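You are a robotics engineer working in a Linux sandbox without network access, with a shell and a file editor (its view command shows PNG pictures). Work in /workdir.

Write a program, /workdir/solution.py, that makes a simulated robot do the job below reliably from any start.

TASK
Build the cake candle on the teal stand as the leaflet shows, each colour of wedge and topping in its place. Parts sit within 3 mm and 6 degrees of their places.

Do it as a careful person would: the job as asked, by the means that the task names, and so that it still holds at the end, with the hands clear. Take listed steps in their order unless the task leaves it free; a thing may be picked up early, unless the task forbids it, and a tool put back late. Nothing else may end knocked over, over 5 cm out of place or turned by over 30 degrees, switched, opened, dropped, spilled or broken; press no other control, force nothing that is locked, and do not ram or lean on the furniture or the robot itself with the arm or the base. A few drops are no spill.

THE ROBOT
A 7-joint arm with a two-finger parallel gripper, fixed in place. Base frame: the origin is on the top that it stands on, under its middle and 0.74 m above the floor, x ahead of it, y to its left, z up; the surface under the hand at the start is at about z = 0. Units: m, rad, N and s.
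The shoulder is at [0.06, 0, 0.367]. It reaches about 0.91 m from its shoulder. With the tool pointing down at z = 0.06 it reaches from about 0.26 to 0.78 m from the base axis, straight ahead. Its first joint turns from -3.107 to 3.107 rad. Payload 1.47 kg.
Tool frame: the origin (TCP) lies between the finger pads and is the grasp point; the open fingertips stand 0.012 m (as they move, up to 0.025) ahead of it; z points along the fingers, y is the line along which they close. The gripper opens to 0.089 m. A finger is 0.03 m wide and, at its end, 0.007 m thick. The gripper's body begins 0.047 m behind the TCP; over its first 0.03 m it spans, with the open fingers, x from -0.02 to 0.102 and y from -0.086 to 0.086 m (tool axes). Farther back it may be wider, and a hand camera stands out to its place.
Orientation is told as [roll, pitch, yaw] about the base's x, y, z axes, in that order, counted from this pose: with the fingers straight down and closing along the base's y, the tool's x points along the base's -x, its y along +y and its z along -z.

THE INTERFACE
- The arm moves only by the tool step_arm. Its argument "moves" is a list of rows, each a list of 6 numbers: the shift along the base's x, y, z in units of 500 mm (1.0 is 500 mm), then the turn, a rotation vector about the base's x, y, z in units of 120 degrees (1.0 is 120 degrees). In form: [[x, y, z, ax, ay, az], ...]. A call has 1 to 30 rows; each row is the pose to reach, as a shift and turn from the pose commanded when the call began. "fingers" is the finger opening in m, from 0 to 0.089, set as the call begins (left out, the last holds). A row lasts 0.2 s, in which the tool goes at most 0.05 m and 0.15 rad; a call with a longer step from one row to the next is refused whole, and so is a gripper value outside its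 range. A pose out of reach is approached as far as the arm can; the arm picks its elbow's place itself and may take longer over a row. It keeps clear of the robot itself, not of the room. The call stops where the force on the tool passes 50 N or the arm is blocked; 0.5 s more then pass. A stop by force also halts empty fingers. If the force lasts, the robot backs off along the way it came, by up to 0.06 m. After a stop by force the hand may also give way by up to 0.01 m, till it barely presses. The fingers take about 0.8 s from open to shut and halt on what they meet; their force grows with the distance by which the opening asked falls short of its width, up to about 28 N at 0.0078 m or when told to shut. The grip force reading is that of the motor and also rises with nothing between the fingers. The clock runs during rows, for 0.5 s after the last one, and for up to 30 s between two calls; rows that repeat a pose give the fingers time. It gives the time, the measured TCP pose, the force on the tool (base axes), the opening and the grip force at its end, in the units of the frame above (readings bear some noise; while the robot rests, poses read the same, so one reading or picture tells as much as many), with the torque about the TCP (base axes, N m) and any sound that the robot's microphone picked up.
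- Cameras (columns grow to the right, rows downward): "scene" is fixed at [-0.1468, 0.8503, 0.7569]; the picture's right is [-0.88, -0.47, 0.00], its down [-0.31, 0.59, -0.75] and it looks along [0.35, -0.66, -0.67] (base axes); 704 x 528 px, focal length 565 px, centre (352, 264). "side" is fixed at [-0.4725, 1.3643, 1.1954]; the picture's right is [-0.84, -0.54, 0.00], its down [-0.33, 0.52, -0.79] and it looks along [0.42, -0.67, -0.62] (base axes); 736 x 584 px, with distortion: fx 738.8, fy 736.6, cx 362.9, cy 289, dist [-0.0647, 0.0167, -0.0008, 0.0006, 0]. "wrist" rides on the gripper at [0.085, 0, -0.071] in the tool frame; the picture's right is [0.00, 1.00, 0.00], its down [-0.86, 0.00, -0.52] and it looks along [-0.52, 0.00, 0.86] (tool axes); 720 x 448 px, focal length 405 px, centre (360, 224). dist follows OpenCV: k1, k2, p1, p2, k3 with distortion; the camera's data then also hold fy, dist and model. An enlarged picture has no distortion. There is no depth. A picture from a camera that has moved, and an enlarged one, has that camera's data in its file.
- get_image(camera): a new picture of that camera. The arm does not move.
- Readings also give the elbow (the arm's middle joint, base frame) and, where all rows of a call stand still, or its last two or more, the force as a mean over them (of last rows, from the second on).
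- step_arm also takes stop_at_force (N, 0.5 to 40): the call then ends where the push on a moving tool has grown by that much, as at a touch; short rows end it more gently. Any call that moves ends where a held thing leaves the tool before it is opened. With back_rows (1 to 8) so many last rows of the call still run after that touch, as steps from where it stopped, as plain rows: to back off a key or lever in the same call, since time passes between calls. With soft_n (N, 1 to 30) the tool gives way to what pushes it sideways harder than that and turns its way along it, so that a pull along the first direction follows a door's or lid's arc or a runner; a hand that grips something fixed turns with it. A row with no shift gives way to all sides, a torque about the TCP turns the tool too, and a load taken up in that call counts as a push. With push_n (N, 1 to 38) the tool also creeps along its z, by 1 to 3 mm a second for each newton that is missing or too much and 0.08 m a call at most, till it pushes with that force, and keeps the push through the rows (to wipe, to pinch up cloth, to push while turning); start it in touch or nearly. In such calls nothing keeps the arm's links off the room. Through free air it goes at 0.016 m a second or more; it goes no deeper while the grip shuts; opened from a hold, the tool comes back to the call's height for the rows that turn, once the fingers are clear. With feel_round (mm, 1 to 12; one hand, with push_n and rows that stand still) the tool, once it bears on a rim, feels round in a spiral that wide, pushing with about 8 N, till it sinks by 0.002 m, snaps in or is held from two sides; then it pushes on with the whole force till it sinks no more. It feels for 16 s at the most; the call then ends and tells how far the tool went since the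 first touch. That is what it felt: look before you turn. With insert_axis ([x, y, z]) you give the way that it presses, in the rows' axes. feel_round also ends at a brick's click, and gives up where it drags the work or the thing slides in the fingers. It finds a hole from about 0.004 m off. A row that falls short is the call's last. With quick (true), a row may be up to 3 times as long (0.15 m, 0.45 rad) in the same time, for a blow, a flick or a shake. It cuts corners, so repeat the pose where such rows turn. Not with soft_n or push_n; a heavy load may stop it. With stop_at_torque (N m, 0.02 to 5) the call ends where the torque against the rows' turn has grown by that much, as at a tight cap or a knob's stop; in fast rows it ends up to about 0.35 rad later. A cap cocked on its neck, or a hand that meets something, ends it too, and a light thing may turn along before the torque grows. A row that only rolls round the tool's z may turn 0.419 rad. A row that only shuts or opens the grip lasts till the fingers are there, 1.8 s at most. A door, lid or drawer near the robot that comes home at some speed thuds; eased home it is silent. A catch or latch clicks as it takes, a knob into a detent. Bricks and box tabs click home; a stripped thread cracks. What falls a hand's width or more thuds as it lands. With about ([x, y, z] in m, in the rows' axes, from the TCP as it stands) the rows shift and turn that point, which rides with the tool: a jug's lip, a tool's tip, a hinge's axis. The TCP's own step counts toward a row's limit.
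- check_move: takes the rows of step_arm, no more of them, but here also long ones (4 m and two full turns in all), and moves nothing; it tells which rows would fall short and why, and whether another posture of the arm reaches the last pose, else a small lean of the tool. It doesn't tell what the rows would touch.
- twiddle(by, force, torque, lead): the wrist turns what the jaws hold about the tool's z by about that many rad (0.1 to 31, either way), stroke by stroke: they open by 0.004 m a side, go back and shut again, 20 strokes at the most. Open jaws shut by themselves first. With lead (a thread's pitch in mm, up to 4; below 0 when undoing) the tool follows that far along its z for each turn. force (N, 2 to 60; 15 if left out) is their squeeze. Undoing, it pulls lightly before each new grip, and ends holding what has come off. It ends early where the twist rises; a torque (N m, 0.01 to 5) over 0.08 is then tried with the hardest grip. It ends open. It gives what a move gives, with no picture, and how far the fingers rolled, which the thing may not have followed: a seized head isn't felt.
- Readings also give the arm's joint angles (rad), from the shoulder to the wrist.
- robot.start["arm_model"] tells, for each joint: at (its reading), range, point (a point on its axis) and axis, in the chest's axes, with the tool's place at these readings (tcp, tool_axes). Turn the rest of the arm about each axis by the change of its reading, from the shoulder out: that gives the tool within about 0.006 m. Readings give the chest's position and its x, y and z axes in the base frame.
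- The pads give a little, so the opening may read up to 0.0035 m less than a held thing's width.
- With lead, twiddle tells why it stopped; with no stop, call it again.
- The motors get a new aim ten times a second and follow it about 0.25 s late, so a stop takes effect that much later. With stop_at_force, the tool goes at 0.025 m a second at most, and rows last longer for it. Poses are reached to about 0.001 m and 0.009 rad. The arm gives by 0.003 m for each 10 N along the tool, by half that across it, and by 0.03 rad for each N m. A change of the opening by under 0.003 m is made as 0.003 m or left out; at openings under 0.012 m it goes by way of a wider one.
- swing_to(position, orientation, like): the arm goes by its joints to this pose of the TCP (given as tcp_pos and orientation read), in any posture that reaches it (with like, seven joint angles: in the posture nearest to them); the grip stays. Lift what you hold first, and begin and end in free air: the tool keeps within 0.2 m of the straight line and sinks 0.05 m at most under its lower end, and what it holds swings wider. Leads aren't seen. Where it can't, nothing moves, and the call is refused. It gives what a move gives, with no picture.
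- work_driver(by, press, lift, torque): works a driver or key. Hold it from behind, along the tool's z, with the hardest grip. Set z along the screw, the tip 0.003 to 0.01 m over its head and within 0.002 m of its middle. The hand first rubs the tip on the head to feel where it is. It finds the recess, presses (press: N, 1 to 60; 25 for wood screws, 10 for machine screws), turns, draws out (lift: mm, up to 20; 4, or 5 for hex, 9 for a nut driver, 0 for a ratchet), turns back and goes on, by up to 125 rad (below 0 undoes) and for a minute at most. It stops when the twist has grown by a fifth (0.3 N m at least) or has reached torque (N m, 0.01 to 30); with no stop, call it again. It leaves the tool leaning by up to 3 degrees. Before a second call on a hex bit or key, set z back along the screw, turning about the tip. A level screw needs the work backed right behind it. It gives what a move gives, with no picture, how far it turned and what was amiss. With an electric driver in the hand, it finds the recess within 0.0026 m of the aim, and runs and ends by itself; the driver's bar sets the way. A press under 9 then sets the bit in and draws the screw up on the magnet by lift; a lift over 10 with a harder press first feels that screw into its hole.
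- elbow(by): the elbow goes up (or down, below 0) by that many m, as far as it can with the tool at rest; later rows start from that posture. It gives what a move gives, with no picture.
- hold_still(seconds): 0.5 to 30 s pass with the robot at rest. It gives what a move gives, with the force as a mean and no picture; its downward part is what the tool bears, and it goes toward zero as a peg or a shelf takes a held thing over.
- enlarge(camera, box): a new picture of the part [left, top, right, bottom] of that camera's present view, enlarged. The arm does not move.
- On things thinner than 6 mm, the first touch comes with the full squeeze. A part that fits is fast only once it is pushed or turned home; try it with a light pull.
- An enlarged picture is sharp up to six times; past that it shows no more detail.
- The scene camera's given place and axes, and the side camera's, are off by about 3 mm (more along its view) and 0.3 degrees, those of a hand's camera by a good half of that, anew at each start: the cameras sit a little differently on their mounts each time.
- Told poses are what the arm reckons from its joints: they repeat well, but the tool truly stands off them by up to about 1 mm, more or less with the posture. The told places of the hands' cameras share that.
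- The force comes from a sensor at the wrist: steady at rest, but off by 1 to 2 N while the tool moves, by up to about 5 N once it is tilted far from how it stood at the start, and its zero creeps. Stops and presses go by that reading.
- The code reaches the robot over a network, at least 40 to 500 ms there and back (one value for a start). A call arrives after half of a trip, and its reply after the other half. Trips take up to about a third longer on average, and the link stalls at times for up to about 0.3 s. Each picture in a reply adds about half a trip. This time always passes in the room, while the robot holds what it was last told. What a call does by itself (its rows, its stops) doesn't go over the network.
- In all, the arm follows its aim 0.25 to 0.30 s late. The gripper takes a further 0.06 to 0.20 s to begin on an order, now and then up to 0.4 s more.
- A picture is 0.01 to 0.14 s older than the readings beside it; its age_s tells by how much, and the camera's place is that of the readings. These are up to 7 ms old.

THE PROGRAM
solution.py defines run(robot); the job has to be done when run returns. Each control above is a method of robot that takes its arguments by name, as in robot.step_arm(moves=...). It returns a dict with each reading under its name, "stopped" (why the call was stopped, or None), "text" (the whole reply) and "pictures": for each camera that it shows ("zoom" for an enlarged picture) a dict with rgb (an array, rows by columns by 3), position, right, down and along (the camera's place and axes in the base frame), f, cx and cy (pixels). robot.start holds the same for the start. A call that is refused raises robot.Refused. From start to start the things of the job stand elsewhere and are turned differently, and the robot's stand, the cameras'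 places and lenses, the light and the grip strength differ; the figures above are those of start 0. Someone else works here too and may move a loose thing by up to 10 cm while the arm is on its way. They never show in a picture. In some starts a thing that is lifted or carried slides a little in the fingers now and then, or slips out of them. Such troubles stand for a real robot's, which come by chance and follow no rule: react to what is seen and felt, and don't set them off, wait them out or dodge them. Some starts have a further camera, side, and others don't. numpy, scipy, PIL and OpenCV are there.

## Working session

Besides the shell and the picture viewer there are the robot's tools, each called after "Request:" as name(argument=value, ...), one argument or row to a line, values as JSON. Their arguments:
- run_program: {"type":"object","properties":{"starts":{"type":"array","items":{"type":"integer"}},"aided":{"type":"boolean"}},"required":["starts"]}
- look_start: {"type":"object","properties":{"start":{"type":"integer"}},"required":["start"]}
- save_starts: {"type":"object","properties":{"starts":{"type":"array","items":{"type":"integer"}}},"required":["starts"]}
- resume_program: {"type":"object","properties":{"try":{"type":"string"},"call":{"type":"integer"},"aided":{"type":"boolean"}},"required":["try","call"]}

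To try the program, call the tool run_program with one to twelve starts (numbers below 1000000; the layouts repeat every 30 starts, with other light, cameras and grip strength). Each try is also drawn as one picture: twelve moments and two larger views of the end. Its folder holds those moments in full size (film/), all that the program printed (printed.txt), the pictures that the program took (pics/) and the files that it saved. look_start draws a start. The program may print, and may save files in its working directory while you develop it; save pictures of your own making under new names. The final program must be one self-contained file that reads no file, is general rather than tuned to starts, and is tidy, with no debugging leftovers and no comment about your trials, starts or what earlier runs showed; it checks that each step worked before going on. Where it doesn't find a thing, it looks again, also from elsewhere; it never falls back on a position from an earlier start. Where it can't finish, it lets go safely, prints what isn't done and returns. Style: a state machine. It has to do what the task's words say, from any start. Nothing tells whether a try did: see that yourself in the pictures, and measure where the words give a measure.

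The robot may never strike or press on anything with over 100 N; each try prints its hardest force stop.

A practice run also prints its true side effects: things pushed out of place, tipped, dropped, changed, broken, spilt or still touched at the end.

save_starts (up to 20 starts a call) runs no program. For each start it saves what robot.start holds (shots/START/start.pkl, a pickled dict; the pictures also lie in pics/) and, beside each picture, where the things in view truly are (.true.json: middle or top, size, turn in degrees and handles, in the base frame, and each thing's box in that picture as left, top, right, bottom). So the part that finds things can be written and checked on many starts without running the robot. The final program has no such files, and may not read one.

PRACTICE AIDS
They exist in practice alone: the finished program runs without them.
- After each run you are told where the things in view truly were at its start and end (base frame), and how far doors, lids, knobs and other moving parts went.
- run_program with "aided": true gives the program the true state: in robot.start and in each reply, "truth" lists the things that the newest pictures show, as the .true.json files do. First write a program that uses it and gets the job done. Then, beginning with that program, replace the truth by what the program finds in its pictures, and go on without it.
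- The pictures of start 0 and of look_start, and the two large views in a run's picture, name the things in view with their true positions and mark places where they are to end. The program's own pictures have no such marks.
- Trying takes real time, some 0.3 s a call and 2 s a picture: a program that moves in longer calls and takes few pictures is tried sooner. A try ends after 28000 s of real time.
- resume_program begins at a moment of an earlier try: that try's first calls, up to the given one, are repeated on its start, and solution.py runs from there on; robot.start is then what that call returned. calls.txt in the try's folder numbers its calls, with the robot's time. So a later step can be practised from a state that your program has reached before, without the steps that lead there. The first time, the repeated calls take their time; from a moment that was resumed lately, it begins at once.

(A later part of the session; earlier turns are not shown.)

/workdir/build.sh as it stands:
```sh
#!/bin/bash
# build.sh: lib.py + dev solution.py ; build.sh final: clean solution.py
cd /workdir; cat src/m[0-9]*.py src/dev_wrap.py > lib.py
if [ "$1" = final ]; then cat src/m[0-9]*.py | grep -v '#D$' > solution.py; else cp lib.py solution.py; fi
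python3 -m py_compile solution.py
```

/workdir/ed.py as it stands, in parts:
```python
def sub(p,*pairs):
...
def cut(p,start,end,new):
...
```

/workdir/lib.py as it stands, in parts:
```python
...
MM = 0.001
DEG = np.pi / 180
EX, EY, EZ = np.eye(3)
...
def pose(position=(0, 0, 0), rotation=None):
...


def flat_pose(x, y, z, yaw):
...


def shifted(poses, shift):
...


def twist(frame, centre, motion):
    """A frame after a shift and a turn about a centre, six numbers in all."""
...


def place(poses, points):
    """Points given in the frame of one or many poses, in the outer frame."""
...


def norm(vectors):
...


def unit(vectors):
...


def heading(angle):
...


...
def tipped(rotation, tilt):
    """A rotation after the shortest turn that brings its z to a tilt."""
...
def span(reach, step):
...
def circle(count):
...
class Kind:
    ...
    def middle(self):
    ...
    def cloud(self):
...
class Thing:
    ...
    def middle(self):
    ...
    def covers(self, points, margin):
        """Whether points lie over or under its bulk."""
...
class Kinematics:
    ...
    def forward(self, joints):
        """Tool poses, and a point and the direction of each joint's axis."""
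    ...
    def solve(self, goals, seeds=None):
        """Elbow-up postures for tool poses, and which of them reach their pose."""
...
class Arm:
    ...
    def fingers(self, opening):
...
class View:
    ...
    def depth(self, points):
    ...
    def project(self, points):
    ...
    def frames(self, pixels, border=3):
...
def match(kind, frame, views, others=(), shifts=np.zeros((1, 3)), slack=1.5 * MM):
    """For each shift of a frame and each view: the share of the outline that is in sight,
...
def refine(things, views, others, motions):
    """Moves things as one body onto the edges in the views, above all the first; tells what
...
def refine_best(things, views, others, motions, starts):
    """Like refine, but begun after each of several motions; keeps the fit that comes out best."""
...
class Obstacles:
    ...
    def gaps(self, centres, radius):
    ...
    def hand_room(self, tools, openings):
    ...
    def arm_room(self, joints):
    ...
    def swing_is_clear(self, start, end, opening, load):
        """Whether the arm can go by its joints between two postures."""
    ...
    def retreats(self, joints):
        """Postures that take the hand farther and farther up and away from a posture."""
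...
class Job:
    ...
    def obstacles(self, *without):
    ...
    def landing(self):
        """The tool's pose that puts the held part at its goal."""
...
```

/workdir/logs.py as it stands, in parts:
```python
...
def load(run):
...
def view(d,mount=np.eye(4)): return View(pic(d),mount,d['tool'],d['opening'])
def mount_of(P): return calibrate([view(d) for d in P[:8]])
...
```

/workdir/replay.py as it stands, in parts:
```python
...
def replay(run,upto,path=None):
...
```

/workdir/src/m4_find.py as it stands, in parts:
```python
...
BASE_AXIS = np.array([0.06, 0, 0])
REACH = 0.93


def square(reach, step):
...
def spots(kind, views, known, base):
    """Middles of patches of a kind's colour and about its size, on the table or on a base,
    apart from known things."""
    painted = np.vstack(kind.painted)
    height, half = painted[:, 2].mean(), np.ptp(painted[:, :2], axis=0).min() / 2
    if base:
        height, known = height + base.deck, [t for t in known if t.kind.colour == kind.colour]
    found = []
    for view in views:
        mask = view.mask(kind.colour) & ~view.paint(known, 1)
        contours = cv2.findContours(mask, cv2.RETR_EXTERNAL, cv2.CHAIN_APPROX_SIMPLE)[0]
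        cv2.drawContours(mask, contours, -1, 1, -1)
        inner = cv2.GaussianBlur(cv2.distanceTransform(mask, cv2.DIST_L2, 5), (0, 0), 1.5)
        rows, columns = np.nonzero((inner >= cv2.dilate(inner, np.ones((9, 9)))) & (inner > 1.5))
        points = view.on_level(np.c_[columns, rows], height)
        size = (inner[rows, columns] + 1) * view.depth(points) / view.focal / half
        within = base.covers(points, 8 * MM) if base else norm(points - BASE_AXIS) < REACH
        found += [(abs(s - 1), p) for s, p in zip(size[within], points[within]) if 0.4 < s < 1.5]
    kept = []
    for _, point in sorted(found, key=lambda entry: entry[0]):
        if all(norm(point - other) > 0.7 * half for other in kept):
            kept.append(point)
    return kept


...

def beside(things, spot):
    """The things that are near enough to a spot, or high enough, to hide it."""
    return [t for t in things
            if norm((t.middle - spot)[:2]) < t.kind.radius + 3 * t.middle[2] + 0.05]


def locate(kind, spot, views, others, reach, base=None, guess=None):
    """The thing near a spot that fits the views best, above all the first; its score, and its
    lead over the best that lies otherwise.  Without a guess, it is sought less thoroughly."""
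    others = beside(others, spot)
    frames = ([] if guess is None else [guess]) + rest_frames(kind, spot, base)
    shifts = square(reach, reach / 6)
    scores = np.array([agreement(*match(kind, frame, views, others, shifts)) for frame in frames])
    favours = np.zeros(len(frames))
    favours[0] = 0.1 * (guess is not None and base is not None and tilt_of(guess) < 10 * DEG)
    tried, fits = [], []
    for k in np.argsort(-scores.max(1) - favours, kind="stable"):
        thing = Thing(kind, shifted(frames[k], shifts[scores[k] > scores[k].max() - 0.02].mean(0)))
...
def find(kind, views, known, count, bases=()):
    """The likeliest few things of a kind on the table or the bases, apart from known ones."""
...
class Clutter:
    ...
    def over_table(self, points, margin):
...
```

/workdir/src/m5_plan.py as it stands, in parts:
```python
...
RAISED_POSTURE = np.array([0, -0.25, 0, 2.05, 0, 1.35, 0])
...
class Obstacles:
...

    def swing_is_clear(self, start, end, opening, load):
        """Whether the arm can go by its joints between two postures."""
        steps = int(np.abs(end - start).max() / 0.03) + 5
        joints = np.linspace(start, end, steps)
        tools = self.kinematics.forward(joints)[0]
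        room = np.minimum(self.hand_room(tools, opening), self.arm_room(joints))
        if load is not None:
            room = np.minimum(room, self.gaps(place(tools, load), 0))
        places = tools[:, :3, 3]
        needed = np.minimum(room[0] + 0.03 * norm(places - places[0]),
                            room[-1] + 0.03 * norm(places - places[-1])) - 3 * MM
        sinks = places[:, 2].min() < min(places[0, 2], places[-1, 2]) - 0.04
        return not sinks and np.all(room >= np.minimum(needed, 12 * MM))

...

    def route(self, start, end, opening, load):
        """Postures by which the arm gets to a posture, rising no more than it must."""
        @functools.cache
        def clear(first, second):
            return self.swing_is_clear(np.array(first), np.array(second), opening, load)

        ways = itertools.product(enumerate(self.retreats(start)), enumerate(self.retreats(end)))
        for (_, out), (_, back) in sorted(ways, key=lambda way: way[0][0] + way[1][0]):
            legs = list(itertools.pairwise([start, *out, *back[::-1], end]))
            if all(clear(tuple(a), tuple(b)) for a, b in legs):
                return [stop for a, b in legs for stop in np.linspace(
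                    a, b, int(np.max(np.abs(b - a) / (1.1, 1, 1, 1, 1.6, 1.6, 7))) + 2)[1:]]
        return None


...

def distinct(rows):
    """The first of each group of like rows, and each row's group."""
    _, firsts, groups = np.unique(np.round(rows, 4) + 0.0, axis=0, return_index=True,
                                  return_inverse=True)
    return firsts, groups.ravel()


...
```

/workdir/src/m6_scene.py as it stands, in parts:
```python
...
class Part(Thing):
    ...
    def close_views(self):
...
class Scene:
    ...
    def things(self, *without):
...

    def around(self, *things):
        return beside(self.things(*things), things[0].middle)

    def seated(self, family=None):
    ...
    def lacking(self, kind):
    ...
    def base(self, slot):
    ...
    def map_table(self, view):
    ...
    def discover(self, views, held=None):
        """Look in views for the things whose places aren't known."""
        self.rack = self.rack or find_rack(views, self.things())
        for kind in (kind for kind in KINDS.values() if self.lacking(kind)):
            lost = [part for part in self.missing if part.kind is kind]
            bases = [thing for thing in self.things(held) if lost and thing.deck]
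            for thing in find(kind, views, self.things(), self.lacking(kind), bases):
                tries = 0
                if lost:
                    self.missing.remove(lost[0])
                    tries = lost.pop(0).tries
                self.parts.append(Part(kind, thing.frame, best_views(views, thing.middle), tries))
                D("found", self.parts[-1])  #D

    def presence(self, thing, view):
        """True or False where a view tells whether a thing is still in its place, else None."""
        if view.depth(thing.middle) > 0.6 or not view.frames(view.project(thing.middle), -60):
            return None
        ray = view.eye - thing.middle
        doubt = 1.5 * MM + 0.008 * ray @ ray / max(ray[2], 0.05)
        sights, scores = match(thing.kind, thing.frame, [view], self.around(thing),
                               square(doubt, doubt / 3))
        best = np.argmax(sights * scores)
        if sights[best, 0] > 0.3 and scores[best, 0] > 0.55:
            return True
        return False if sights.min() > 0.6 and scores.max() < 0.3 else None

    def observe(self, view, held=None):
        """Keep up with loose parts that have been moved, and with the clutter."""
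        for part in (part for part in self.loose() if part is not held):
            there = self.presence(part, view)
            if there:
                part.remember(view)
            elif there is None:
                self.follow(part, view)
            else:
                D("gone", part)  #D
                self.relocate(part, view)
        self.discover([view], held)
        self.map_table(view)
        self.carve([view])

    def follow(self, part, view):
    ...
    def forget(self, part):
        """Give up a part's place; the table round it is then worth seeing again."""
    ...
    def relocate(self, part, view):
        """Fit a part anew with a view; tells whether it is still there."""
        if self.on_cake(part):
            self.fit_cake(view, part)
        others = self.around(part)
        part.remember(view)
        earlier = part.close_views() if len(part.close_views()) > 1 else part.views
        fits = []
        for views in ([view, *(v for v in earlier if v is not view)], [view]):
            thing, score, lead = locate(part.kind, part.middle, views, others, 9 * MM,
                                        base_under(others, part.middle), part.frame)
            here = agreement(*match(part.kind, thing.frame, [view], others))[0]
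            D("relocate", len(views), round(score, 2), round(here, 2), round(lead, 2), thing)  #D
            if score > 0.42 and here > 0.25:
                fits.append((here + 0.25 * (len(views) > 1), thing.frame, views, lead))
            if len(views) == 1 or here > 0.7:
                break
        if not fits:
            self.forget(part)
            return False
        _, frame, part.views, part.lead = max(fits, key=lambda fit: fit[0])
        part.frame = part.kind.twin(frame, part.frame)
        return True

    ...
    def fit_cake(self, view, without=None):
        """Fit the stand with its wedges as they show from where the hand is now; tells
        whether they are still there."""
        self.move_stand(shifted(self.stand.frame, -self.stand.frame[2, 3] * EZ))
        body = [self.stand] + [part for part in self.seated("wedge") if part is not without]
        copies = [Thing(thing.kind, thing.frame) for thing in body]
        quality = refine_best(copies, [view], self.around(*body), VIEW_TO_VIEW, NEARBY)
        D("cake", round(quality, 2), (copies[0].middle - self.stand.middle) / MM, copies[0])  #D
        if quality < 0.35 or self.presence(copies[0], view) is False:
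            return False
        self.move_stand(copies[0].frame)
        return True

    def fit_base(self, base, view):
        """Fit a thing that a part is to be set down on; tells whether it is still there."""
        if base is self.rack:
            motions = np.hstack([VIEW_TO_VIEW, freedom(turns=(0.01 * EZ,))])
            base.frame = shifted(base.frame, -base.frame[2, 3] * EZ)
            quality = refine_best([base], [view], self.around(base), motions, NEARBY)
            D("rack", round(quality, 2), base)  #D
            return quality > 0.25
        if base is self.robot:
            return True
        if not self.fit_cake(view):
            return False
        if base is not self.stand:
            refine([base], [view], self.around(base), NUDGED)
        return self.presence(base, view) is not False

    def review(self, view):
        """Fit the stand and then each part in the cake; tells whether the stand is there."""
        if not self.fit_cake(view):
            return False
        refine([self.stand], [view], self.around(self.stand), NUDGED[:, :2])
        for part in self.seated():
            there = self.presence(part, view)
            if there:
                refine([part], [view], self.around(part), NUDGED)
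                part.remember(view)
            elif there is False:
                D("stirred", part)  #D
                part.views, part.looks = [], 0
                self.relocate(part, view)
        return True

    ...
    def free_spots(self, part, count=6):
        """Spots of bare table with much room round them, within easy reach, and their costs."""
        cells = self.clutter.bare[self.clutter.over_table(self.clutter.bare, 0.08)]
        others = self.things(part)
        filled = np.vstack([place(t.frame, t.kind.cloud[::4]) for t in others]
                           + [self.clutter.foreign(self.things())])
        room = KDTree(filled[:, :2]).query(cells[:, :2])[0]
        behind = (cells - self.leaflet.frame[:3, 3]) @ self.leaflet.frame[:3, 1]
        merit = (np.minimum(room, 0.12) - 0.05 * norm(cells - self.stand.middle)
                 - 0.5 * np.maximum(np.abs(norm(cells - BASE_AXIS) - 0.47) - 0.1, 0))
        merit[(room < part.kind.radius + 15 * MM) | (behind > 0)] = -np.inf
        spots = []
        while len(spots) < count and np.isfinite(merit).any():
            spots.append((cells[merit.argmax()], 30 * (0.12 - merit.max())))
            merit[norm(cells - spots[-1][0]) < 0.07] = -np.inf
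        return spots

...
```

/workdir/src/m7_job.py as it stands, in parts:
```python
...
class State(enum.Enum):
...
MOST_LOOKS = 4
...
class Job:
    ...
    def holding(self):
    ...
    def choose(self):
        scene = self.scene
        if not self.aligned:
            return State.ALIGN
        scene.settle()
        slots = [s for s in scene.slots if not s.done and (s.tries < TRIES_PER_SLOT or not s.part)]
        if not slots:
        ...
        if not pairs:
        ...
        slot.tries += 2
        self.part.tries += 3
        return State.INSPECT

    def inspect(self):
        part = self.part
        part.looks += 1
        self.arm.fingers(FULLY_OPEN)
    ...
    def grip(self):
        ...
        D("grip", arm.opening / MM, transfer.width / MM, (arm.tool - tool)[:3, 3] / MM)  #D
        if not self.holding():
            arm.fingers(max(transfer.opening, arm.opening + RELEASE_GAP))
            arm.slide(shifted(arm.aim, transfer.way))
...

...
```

```bash
cd /workdir; cat > tmp/t1.py <<'E'
import sys; sys.path.insert(0,'/workdir')
from logs import *
P=load('014_start104'); M=mount_of(P)
d=[d for d in P if d['n']==180][0]; v=view(d,M)
p=np.array([.146,-.178,.016]); print(v.project(p), v.eye, v.depth(p))
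im=v.rgb[...,::-1].copy(); cv2.circle(im,tuple(v.project(p).astype(int)),16,(0,0,255),1); cv2.circle(im,tuple(v.project(np.array([-.32,.37,.011])).astype(int)),16,(255,0,255),1)
P=load('014_start99'); M=mount_of(P)
d=[d for d in P if d['n']==166][0]; v=view(d,M)
p=np.array([.263,-.339,.018]); print(v.project(p), v.eye, v.depth(p))
im2=v.rgb[...,::-1].copy(); cv2.circle(im2,tuple(v.project(p).astype(int)),16,(0,0,255),1)
cv2.imwrite('tmp/a.png',np.vstack([im,im2]))
E
python3 tmp/t1.py; sed -n 180,190p runs/014_start104/trace.txt | cut -c1-180
```

```text
[661.61276951 275.23310626] [ 0.70250088 -0.15709033  0.11749208] 0.4514533757662476
[441.31218786 234.2593865 ] [0.57354424 0.12820139 0.13645596] 0.5618328127074238
 176 p37     72s -- CHOOSE
 176 p37     72s -- INSPECT
 180 p38     73s relocate 2 0.90 0.92 0.26 <strawberry [573, -86, 13] t122 y32 ERR [0.1, -0.8, 1.0] t122>
 180 p38     73s gone <cream swirl [146, -178, 16] t0 y-1 ERR [-0.3, 0.3, -0.5] t0>
 180 p38     75s relocate 5 0.49 0.00 0.07 <cream swirl [146, -178, 16] t0 y-2 ERR [-0.1, 0.1, -0.5] t0>
 180 p38     75s relocate 1 0.00 0.00 0.00 <cream swirl [146, -181, 12] t53 y108 ERR [-0.1, -2.6, -5.0] t0>
 180 p38     76s found <cream swirl [-320, 370, 11] t128 y-18 ERR [-465.8, 548.0, -6.1] t0>
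 180 p38     76s -- CHOOSE
 180 p38     78s plan <strawberry [573, -86, 13] t122 y32 ERR [0.1, -0.8, 1.0] t122> 1 None <cost9.8 w23 op39 way0 place44 goal [202, -354, 22] t68 drop0.0>
 180 p38     78s -- APPROACH
 183 p39     79s relocate 3 0.91 0.93 0.30 <strawberry [574, -86, 13] t122 y31 ERR [1.0, -1.3, 1.0] t122>
```

View /workdir/tmp/a.png

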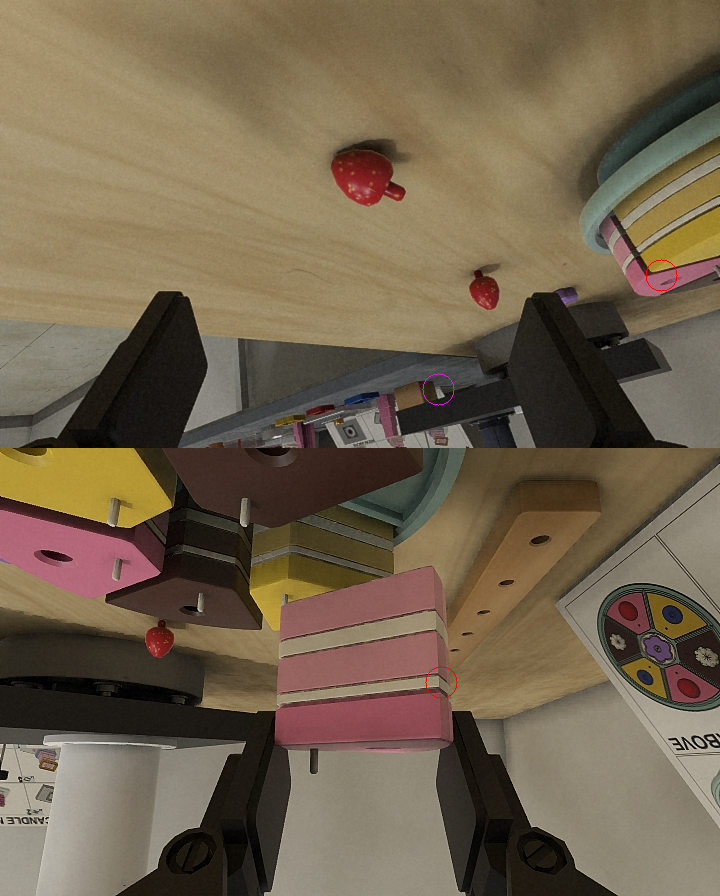

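```bash
cd /workdir; cat > tmp/t2.py <<'E'
import sys; sys.path.insert(0,'/workdir')
from replay import *
m,j=replay('014_start99',131)
import pickle
np.set_printoptions(precision=3,suppress=True,linewidth=150)
print(j.arm.joints, j.arm.tool)
goal=m.shifted(j.landing(), 0.06*m.EZ) if j.held is not None else None
print(j.held is not None, j.part.kind.name)
ob=j.obstacles(j.part); K=j.arm.kinematics
held=j.held; load=m.place(held,j.part.kind.cloud[::6])
for w in ob.retreats(j.arm.joints):
    st=[j.arm.joints]+w
    for a,b in zip(st,st[1:]):
        J=np.linspace(a,b,8); T=K.forward(J)[0]
        print(b, ob.swing_is_clear(a,b,j.arm.opening,load)); print('   hand',ob.hand_room(T,j.arm.opening)*1e3,'arm',ob.arm_room(J)*1e3,'load',ob.gaps(m.place(T,load),0)*1e3, T[:,2,3])
E
python3 tmp/t2.py
```

```text
There is no way to a place for the pink wedge - it is put straight down.
[-1.168  0.695  0.075  2.229 -0.785 -0.588  0.169] [[ 0.632 -0.446  0.633  0.443]
 [-0.315 -0.895 -0.316 -0.426]
 [ 0.708 -0.    -0.707  0.12 ]
 [ 0.     0.     0.     1.   ]]
True pink wedge
[-1.188  0.554  0.069  2.234 -0.991 -0.514  0.392] True
   hand [15. 15. 15. 15. 15. 15. 15. 15.] arm [15. 15. 15. 15. 15. 15. 15. 15.] load [15. 15. 15. 15. 15. 15. 15. 15.] [0.12  0.127 0.135 0.142 0.149 0.156 0.163 0.17 ]
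[-1.128  0.402 -0.033  2.112 -1.511 -0.481  0.978] True
   hand [15.    15.    13.454 12.603 13.099 14.691 15.    15.   ] arm [15. 15. 15. 15. 15. 15. 15. 15.] load [15.    15.    14.925 14.291 14.923 15.    15.    15.   ] [0.12  0.14  0.158 0.176 0.193 0.209 0.225 0.24 ]
[-1.168  0.411  0.052  2.175 -0.55  -0.007  0.169] True
   hand [ 15.     11.813   3.2    -3.941  -9.526 -13.495 -15.81  -16.461] arm [15. 15. 15. 15. 15. 15. 15. 15.] load [15.    14.577  9.594  6.436  5.137  5.699  8.094 12.262] [0.12  0.127 0.135 0.144 0.154 0.166 0.178 0.191]
[-1.128  0.402 -0.033  2.112 -1.511 -0.481  0.978] True
   hand [15.    15.    13.454 12.603 13.099 14.691 15.    15.   ] arm [15. 15. 15. 15. 15. 15. 15. 15.] load [15.    15.    14.925 14.291 14.923 15.    15.    15.   ] [0.12  0.14  0.158 0.176 0.193 0.209 0.225 0.24 ]
[-1.168  0.411  0.052  2.175 -0.55  -0.007  0.169] False
   hand [ 15.      6.819  -2.031 -10.462 -16.237 -19.187 -19.245 -16.461] arm [15. 15. 15. 15. 15. 15. 15. 15.] load [ 15.      4.232  -6.952 -12.759 -13.543  -9.308  -0.501  12.262] [0.24  0.24  0.237 0.232 0.225 0.216 0.204 0.191]
[-1.168  0.128  0.03   2.122 -0.314  0.575  0.169] False
   hand [ 15.      3.2    -9.526 -15.81  -15.461  -8.677  -2.581   8.96 ] arm [15. 15. 15. 15. 15. 15. 15. 15.] load [15.     9.594  5.137  8.094 15.     9.206  3.102  7.003] [0.12  0.135 0.154 0.178 0.204 0.232 0.26  0.288]
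[-1.128  0.402 -0.033  2.112 -1.511 -0.481  0.978] True
   hand [15.    15.    13.454 12.603 13.099 14.691 15.    15.   ] arm [15. 15. 15. 15. 15. 15. 15. 15.] load [15.    15.    14.925 14.291 14.923 15.    15.    15.   ] [0.12  0.14  0.158 0.176 0.193 0.209 0.225 0.24 ]
[-1.168  0.128  0.03   2.122 -0.314  0.575  0.169] False
   hand [ 15.     -0.764 -13.731 -19.672 -17.808  -9.117  -1.929   8.96 ] arm [15. 15. 15. 15. 15. 15. 15. 15.] load [ 15.     -7.329 -19.115 -17.048  -2.585   4.477   2.662   7.003] [0.24  0.256 0.271 0.283 0.29  0.292 0.291 0.288]
[-1.168 -0.25   0.     2.05   0.     1.35   0.169] False
   hand [ 15.     -5.979 -16.428  -8.677   3.405  15.     15.     15.   ] arm [15. 15. 15. 15. 15. 15. 15. 15.] load [15.     5.795 10.68   9.206  5.56  15.    15.    15.   ] [0.12  0.147 0.187 0.232 0.279 0.325 0.369 0.414]
[-1.128  0.402 -0.033  2.112 -1.511 -0.481  0.978] True
   hand [15.    15.    13.454 12.603 13.099 14.691 15.    15.   ] arm [15. 15. 15. 15. 15. 15. 15. 15.] load [15.    15.    14.925 14.291 14.923 15.    15.    15.   ] [0.12  0.14  0.158 0.176 0.193 0.209 0.225 0.24 ]
[-1.168 -0.25   0.     2.05   0.     1.35   0.169] False
   hand [ 15.     -7.973 -15.58   -1.5    15.     15.     15.     15.   ] arm [15. 15. 15. 15. 15. 15. 15. 15.] load [ 15.    -17.829 -17.331  14.319  15.     15.     15.     15.   ] [0.24  0.281 0.323 0.355 0.376 0.388 0.398 0.414]
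```

```bash
cd /workdir; cat ed.py; cat score.py; cat > tmp/e1.py <<'E'
import sys; sys.path.insert(0,'/workdir')
from ed import *
sub('src/m4_find.py','''def beside(things, spot):
    """The things that are near enough to a spot, or high enough, to hide it."""
    return [t for t in things
            if norm((t.middle - spot)[:2]) < t.kind.radius + 3 * t.middle[2] + 0.05]
''','''def in_line(things, spot, views):
    """The things that are near enough to the lines of sight to hide what is at a spot."""
    rays = unit(np.array([view.eye for view in views]) - spot)
    return [t for t in things if norm(np.cross(rays, t.middle - spot)).min() < t.kind.radius + 0.09]
''','others = beside(others, spot)','others = in_line(others, spot, views)',
'''        within = base.covers(points, 8 * MM) if base else norm(points - BASE_AXIS) < REACH
''','''        within = base.covers(points, 8 * MM) if base else norm(points - BASE_AXIS) < REACH
        within &= unit(view.eye - points)[:, 2] > np.sin(GRAZING)
''','REACH = 0.93\n','REACH = 0.93\nGRAZING = 17 * DEG      # a line of sight flatter than this tells little\n')
sub('src/m6_scene.py','''    def around(self, *things):
        return beside(self.things(*things), things[0].middle)
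''','''    def around(self, view, *things):
        return in_line(self.things(*things), things[0].middle, [view])
''','''            for thing in find(kind, views, self.things(), self.lacking(kind), bases):
                tries = 0
''','''            for thing in find(kind, views, self.things(), self.lacking(kind), bases):
                if not self.clutter.over_table(thing.middle, -0.04):
                    continue
                tries = 0
''','''        if view.depth(thing.middle) > 0.6 or not view.frames(view.project(thing.middle), -60):
            return None
        ray = view.eye - thing.middle
        doubt = 1.5 * MM + 0.008 * ray @ ray / max(ray[2], 0.05)
        sights, scores = match(thing.kind, thing.frame, [view], self.around(thing),
''','''        ray = view.eye - thing.middle
        if (view.depth(thing.middle) > 0.6 or unit(ray)[2] < np.sin(GRAZING)
                or not view.frames(view.project(thing.middle), -60)):
            return None
        doubt = 1.5 * MM + 0.008 * ray @ ray / ray[2]
        sights, scores = match(thing.kind, thing.frame, [view], self.around(view, thing),
''','''        self.discover([view], held)
        self.map_table(view)
''','''        self.map_table(view)
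        self.discover([view], held)
''','        others = self.around(part)\n','        others = self.things(part)\n',
'self.around(*body)','self.around(view, *body)',
'refine_best([base], [view], self.around(base)','refine_best([base], [view], self.around(view, base)',
'refine([base], [view], self.around(base)','refine([base], [view], self.around(view, base)',
'self.around(self.stand)','self.around(view, self.stand)',
'refine([part], [view], self.around(part)','refine([part], [view], self.around(view, part)')
cut('src/m5_plan.py','    def swing_is_clear(','    def route(','''    def posture_room(self, joints, opening, load):
        """The room in postures, with the points of a load in the tool's frame, if there is one."""
        tools = self.kinematics.forward(joints)[0]
        room = np.minimum(self.hand_room(tools, opening), self.arm_room(joints))
        return room if load is None else np.minimum(room, self.gaps(place(tools, load), 0))

    def swing_is_clear(self, start, end, opening, load):
        """Whether the arm can go by its joints between two postures."""
        joints = np.linspace(start, end, int(np.abs(end - start).max() / 0.03) + 5)
        room = self.posture_room(joints, opening, load)
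        places = self.kinematics.forward(joints)[0][:, :3, 3]
        needed = np.minimum(room[0] + 0.03 * norm(places - places[0]),
                            room[-1] + 0.03 * norm(places - places[-1])) - 3 * MM
        sinks = places[:, 2].min() < min(places[0, 2], places[-1, 2]) - 0.04
        return not sinks and np.all(room >= np.minimum(needed, 12 * MM))

    def retreats(self, joints, opening, load):
        """Ways, by postures, that take the hand farther and farther up and away from one."""
        tool = self.kinematics.forward(joints[None])[0][0]
        inward = unit(BASE_AXIS + 0.4 * heading(joints[0] * 0.7) - tool[:3, 3] * (1, 1, 0))
        straight = pose(tool[:3, 3] + 0.1 * (EZ + inward), tipped(tool[:3, :3], np.pi))
        stops, good = self.kinematics.solve(np.array([
            shifted(tool, 0.05 * EZ), shifted(tool, 0.12 * EZ), shifted(tool, 0.08 * (EZ + inward)),
            straight]), [joints] * 4)
        firsts = [[]] + [[stop] for stop in stops[good]]
        ways = list(firsts)
        for share in (0.3, 0.6, 1):
            for first in firsts[:1] + firsts[2:]:
                last = [joints, *first][-1]
                ways.append([*first, last + share * (RAISED_POSTURE - last) * (0, 1, 1, 1, 1, 1, 0)])
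        least = min(self.posture_room(joints[None], opening, load)[0], 12 * MM) - 2 * MM
        return [way for way in ways
                if not way or self.posture_room(np.array(way), opening, load).min() > least]

''')
sub('src/m5_plan.py','''        ways = itertools.product(enumerate(self.retreats(start)), enumerate(self.retreats(end)))
''','''        ways = itertools.product(*(enumerate(self.retreats(joints, opening, load))
                                   for joints in (start, end)))
''','''def distinct(rows):''','''def squeezed(part, tool, opening):
    """A part's frame after the least turn that lets the pads shut to an opening, or None."""
    for angle in sorted(span(40 * DEG, DEG), key=abs):
        frame = twist(part.frame, part.middle, np.r_[0, 0, 0, angle * EZ])
        along = (place(frame, part.kind.corners) - tool[:3, 3]) @ tool[:3, 1]
        if abs(np.ptp(along) - opening - 0.5 * MM) < MM:
            return shifted(frame, -(along.max() + along.min()) / 2 * tool[:3, 1])
    return None


def distinct(rows):''')
sub('src/m7_job.py','''        if not self.holding():
            arm.fingers(max(''','''        if not self.holding() and transfer.goal.base is self.scene.robot:
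            turned = squeezed(part, arm.tool, arm.opening)
            if turned is not None:
                part.frame, transfer.width = turned, arm.opening
                transfer.grasp = np.linalg.inv(turned) @ arm.tool
        if not self.holding():
            arm.fingers(max(''','''        self.part.tries += 3
        return State.INSPECT
''','''        self.part.tries += 3
        if self.part.looks < MOST_LOOKS or self.part.close_views():
            return State.INSPECT
        scene.forget(self.part)
        return State.SEARCH
''')
E
python3 tmp/e1.py && ./build.sh && grep -n "beside(" src/* *.py | grep -v "^lib\|^solution" 
```

```text
def sub(p,*pairs):
    p='/workdir/src/'+p; s=open(p).read()
    for a,b in zip(pairs[::2],pairs[1::2]):
        assert a in s,(p,a[:80]); s=s.replace(a,b)
    open(p,'w').write(s)
def cut(p,start,end,new):
    p='/workdir/src/'+p; s=open(p).read(); a=s.index(start); b=s.index(end,a) if end else len(s)
    open(p,'w').write(s[:a]+new+s[b:])
"""score.py RUNPREFIX: end state of aided runs against the leaflet + trace summary"""
import sys,glob,pickle,re,collections,numpy as np
def wrap(a,p): return (a+p/2)%p-p/2
def score(T):
    st=[t for t in T if 'stand' in t['name']]
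    if not st: return 'no stand in truth'
    st=st[0]; c=np.array(st['centre'][:2]); bad=[]; worst=0; wa=0
    want=[]
    for k,(col,top,z) in enumerate(2*[('pink','strawberry',.079),('brown','swirl',.078),('yellow','blueberry',.074)]):
        a=np.radians(st['yaw']+60*k-90); h=np.array([np.cos(a),np.sin(a)])
        want+=[(col+' wax',np.r_[c+.047*h,.054],np.degrees(a),360),(top,np.r_[c+.053*h,z],0,0)]
    want+=[('centre candle',np.r_[c,.075],0,0),('flower',np.r_[c,.105],st['yaw'],60)]
    for n,p,yaw,per in want:
        C=[t for t in T if n in t['name']]
        if not C: bad.append(n+' unseen'); continue
        t=min(C,key=lambda t:np.linalg.norm(t['centre']-p)); d=np.linalg.norm(t['centre']-p)*1e3
        a=max(abs(wrap(t['yaw']-yaw,per)) if per else 0,t['tilt'])
        if d>3 or a>6: bad.append('%s %.1fmm %.0fdeg'%(n,d,a))
        else: worst=max(worst,d); wa=max(wa,a)
    return ('OK' if not bad else 'BAD '+'; '.join(bad))+' (worst %.1fmm %.0fdeg)'%(worst,wa)
if __name__=='__main__':
  for pre in sys.argv[1:]:
    for r in sorted(glob.glob(f'runs/{pre}*')):
        try: L=pickle.load(open(r+'/log.pkl','rb'))
        except Exception as e: print(r,e); continue
        T=[]
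        for e in L[-2:]:
            for t in (e[2].get('truth') or []) if isinstance(e[2],dict) else []:
                if t not in T: T.append(t)
        tr=open(r+'/trace.txt').read(); c=collections.Counter(re.findall(r'-- (\w+)',tr))
        clock=[e[2]['clock'] for e in L if isinstance(e[2],dict) and 'clock' in e[2]][-1]
        print(r[5:],'L%d'%(int(r.split('start')[1])%30),score(T) if T else '-','|',' '.join(f'{k[:5].lower()}{c[k]}' for k in ('ALIGN','INSPECT','SEARCH','APPROACH','GRIP','CARRY','RELEASE') ),'stop%d ref%d'%(tr.count('STOPPED'),tr.count('REFUSED')),'TB'*('Traceback' in tr),'%ds'%clock,tr.split('\n')[-2].split()[2] if 'Traceback' not in tr else '')Traceback (most recent call last):
  File "/workdir/tmp/e1.py", line 3, in <module>
    sub('src/m4_find.py','''def beside(things, spot):
    ~~~^^^^^^^^^^^^^^^^^^^^^^^^^^^^^^^^^^^^^^^^^^^^^^
        """The things that are near enough to a spot, or high enough, to hide it."""
        ^^^^^^^^^^^^^^^^^^^^^^^^^^^^^^^^^^^^^^^^^^^^^^^^^^^^^^^^^^^^^^^^^^^^^^^^^^^^
    ...<9 lines>...
            within &= unit(view.eye - points)[:, 2] > np.sin(GRAZING)
            ^^^^^^^^^^^^^^^^^^^^^^^^^^^^^^^^^^^^^^^^^^^^^^^^^^^^^^^^^
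    ''','REACH = 0.93\n','REACH = 0.93\nGRAZING = 17 * DEG      # a line of sight flatter than this tells little\n')
    ^^^^^^^^^^^^^^^^^^^^^^^^^^^^^^^^^^^^^^^^^^^^^^^^^^^^^^^^^^^^^^^^^^^^^^^^^^^^^^^^^^^^^^^^^^^^^^^^^^^^^^^^^^^^^^^^
  File "/workdir/ed.py", line 2, in sub
    p='/workdir/src/'+p; s=open(p).read()
                           ~~~~^^^
FileNotFoundError: [Errno 2] No such file or directory: '/workdir/src/src/m4_find.py'
```

```bash
cd /workdir; sed -i "s#'src/m#'m#g; s#inward = unit(BASE_AXIS + 0.4 \* heading(joints\[0\] \* 0.7) - tool\[:3, 3\] \* (1, 1, 0))#inward = unit(BASE_AXIS - tool[:3, 3] * (1, 1, 0))#" tmp/e1.py; python3 tmp/e1.py && ./build.sh && grep -n "beside(\|inward =" src/* *.py | grep -v "^lib\|^solution"; sed -i 's/c+.047\*h/c+.0462*h/; s/c+.053\*h/c+.052*h/' score.py; python3 score.py 013 014
cat > tmp/t2.py <<'E'
import sys,time; sys.path.insert(0,'/workdir')
from replay import *
m,j=replay('014_start99',131)
import lib
np.set_printoptions(precision=3,suppress=True,linewidth=150)
ob=j.obstacles(j.part); ob.__class__=lib.Obstacles; K=j.arm.kinematics
held=j.held; load=m.place(held,j.part.kind.cloud[::6])
goal=m.flat_pose(.491,.044,.09,-45*m.DEG)@np.linalg.inv(held)
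J,g=K.solve(goal[None]); t=time.time(); r=ob.route(j.arm.joints,J[0],j.arm.opening,load); print(g,np.array(r),time.time()-t)
E
python3 tmp/t2.py
```

```text
src/m5_plan.py:105:        inward = unit(BASE_AXIS - tool[:3, 3] * (1, 1, 0))
topexp.py:11:    T=beside(T,c); return V,c,T,base_under(T,c)
013_start100 L10 OK (worst 1.7mm 1deg) | align1 inspe13 searc0 appro16 grip15 carry15 relea15 stop0 ref1  698s 134s
013_start106 L16 OK (worst 2.0mm 1deg) | align1 inspe15 searc0 appro19 grip18 carry24 relea17 stop0 ref1  986s 145s
013_start108 L18 BAD strawberry 218.7mm 0deg; swirl 112.9mm 0deg; blueberry 73.6mm 82deg; strawberry 231.4mm 0deg; swirl 205.2mm 0deg; yellow wax 92.5mm 180deg; blueberry 148.0mm 82deg; centre candle 362.6mm 0deg; flower 163.5mm 2deg (worst 1.9mm 0deg) | align1 inspe3 searc1 appro8 grip7 carry7 relea6 stop1 ref0  378s 574s
013_start114 L24 OK (worst 2.0mm 1deg) | align1 inspe21 searc0 appro19 grip18 carry19 relea18 stop0 ref1  1058s 176s
013_start91 L1 OK (worst 1.4mm 0deg) | align1 inspe29 searc8 appro27 grip17 carry19 relea17 stop0 ref1  1089s 184s
013_start95 L5 OK (worst 2.4mm 1deg) | align1 inspe16 searc0 appro19 grip19 carry19 relea18 stop0 ref2  844s 150s
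014_start104 L14 BAD swirl 103.1mm 0deg; flower 299.3mm 18deg (worst 2.2mm 1deg) | align1 inspe19 searc0 appro17 grip14 carry14 relea14 stop0 ref0  756s 154s
014_start109 L19 OK (worst 1.8mm 1deg) | align1 inspe18 searc2 appro23 grip23 carry24 relea22 stop1 ref1  1104s 202s
014_start138 L18 BAD strawberry 218.7mm 0deg; swirl 112.9mm 0deg; blueberry 73.6mm 82deg; strawberry 231.4mm 0deg; swirl 205.2mm 0deg; yellow wax 91.8mm 180deg; blueberry 148.0mm 82deg; centre candle 362.6mm 0deg; flower 163.5mm 2deg (worst 1.5mm 1deg) | align1 inspe4 searc0 appro7 grip6 carry6 relea5 stop0 ref0  501s 246s
014_start90 L0 OK (worst 1.4mm 3deg) | align1 inspe9 searc0 appro18 grip17 carry16 relea16 stop0 ref0  813s 168s
014_start93 L3 OK (worst 2.3mm 3deg) | align1 inspe10 searc0 appro17 grip17 carry17 relea17 stop0 ref0  842s 162s
014_start96 L6 OK (worst 1.4mm 1deg) | align1 inspe8 searc0 appro14 grip14 carry14 relea14 stop0 ref1  652s 123s
014_start97 L7 OK (worst 1.4mm 0deg) | align1 inspe14 searc1 appro18 grip18 carry19 relea17 stop1 ref1  796s 166s
014_start99 L9 OK (worst 2.3mm 1deg) | align1 inspe13 searc1 appro19 grip17 carry22 relea17 stop0 ref0  883s 172s
There is no way to a place for the pink wedge - it is put straight down.
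[ True] [[-1.222  0.31   0.035  2.546 -0.985 -0.587  0.33 ]
 [-0.556 -0.012  0.018  2.585 -0.492  0.131  1.396]
 [ 0.11  -0.333 -0.     2.625 -0.     0.849  2.463]
 [ 0.214  0.186 -0.013  2.135 -0.164  1.183  2.625]
 [ 0.317  0.704 -0.025  1.646 -0.329  1.516  2.788]] 0.9533829689025879
```

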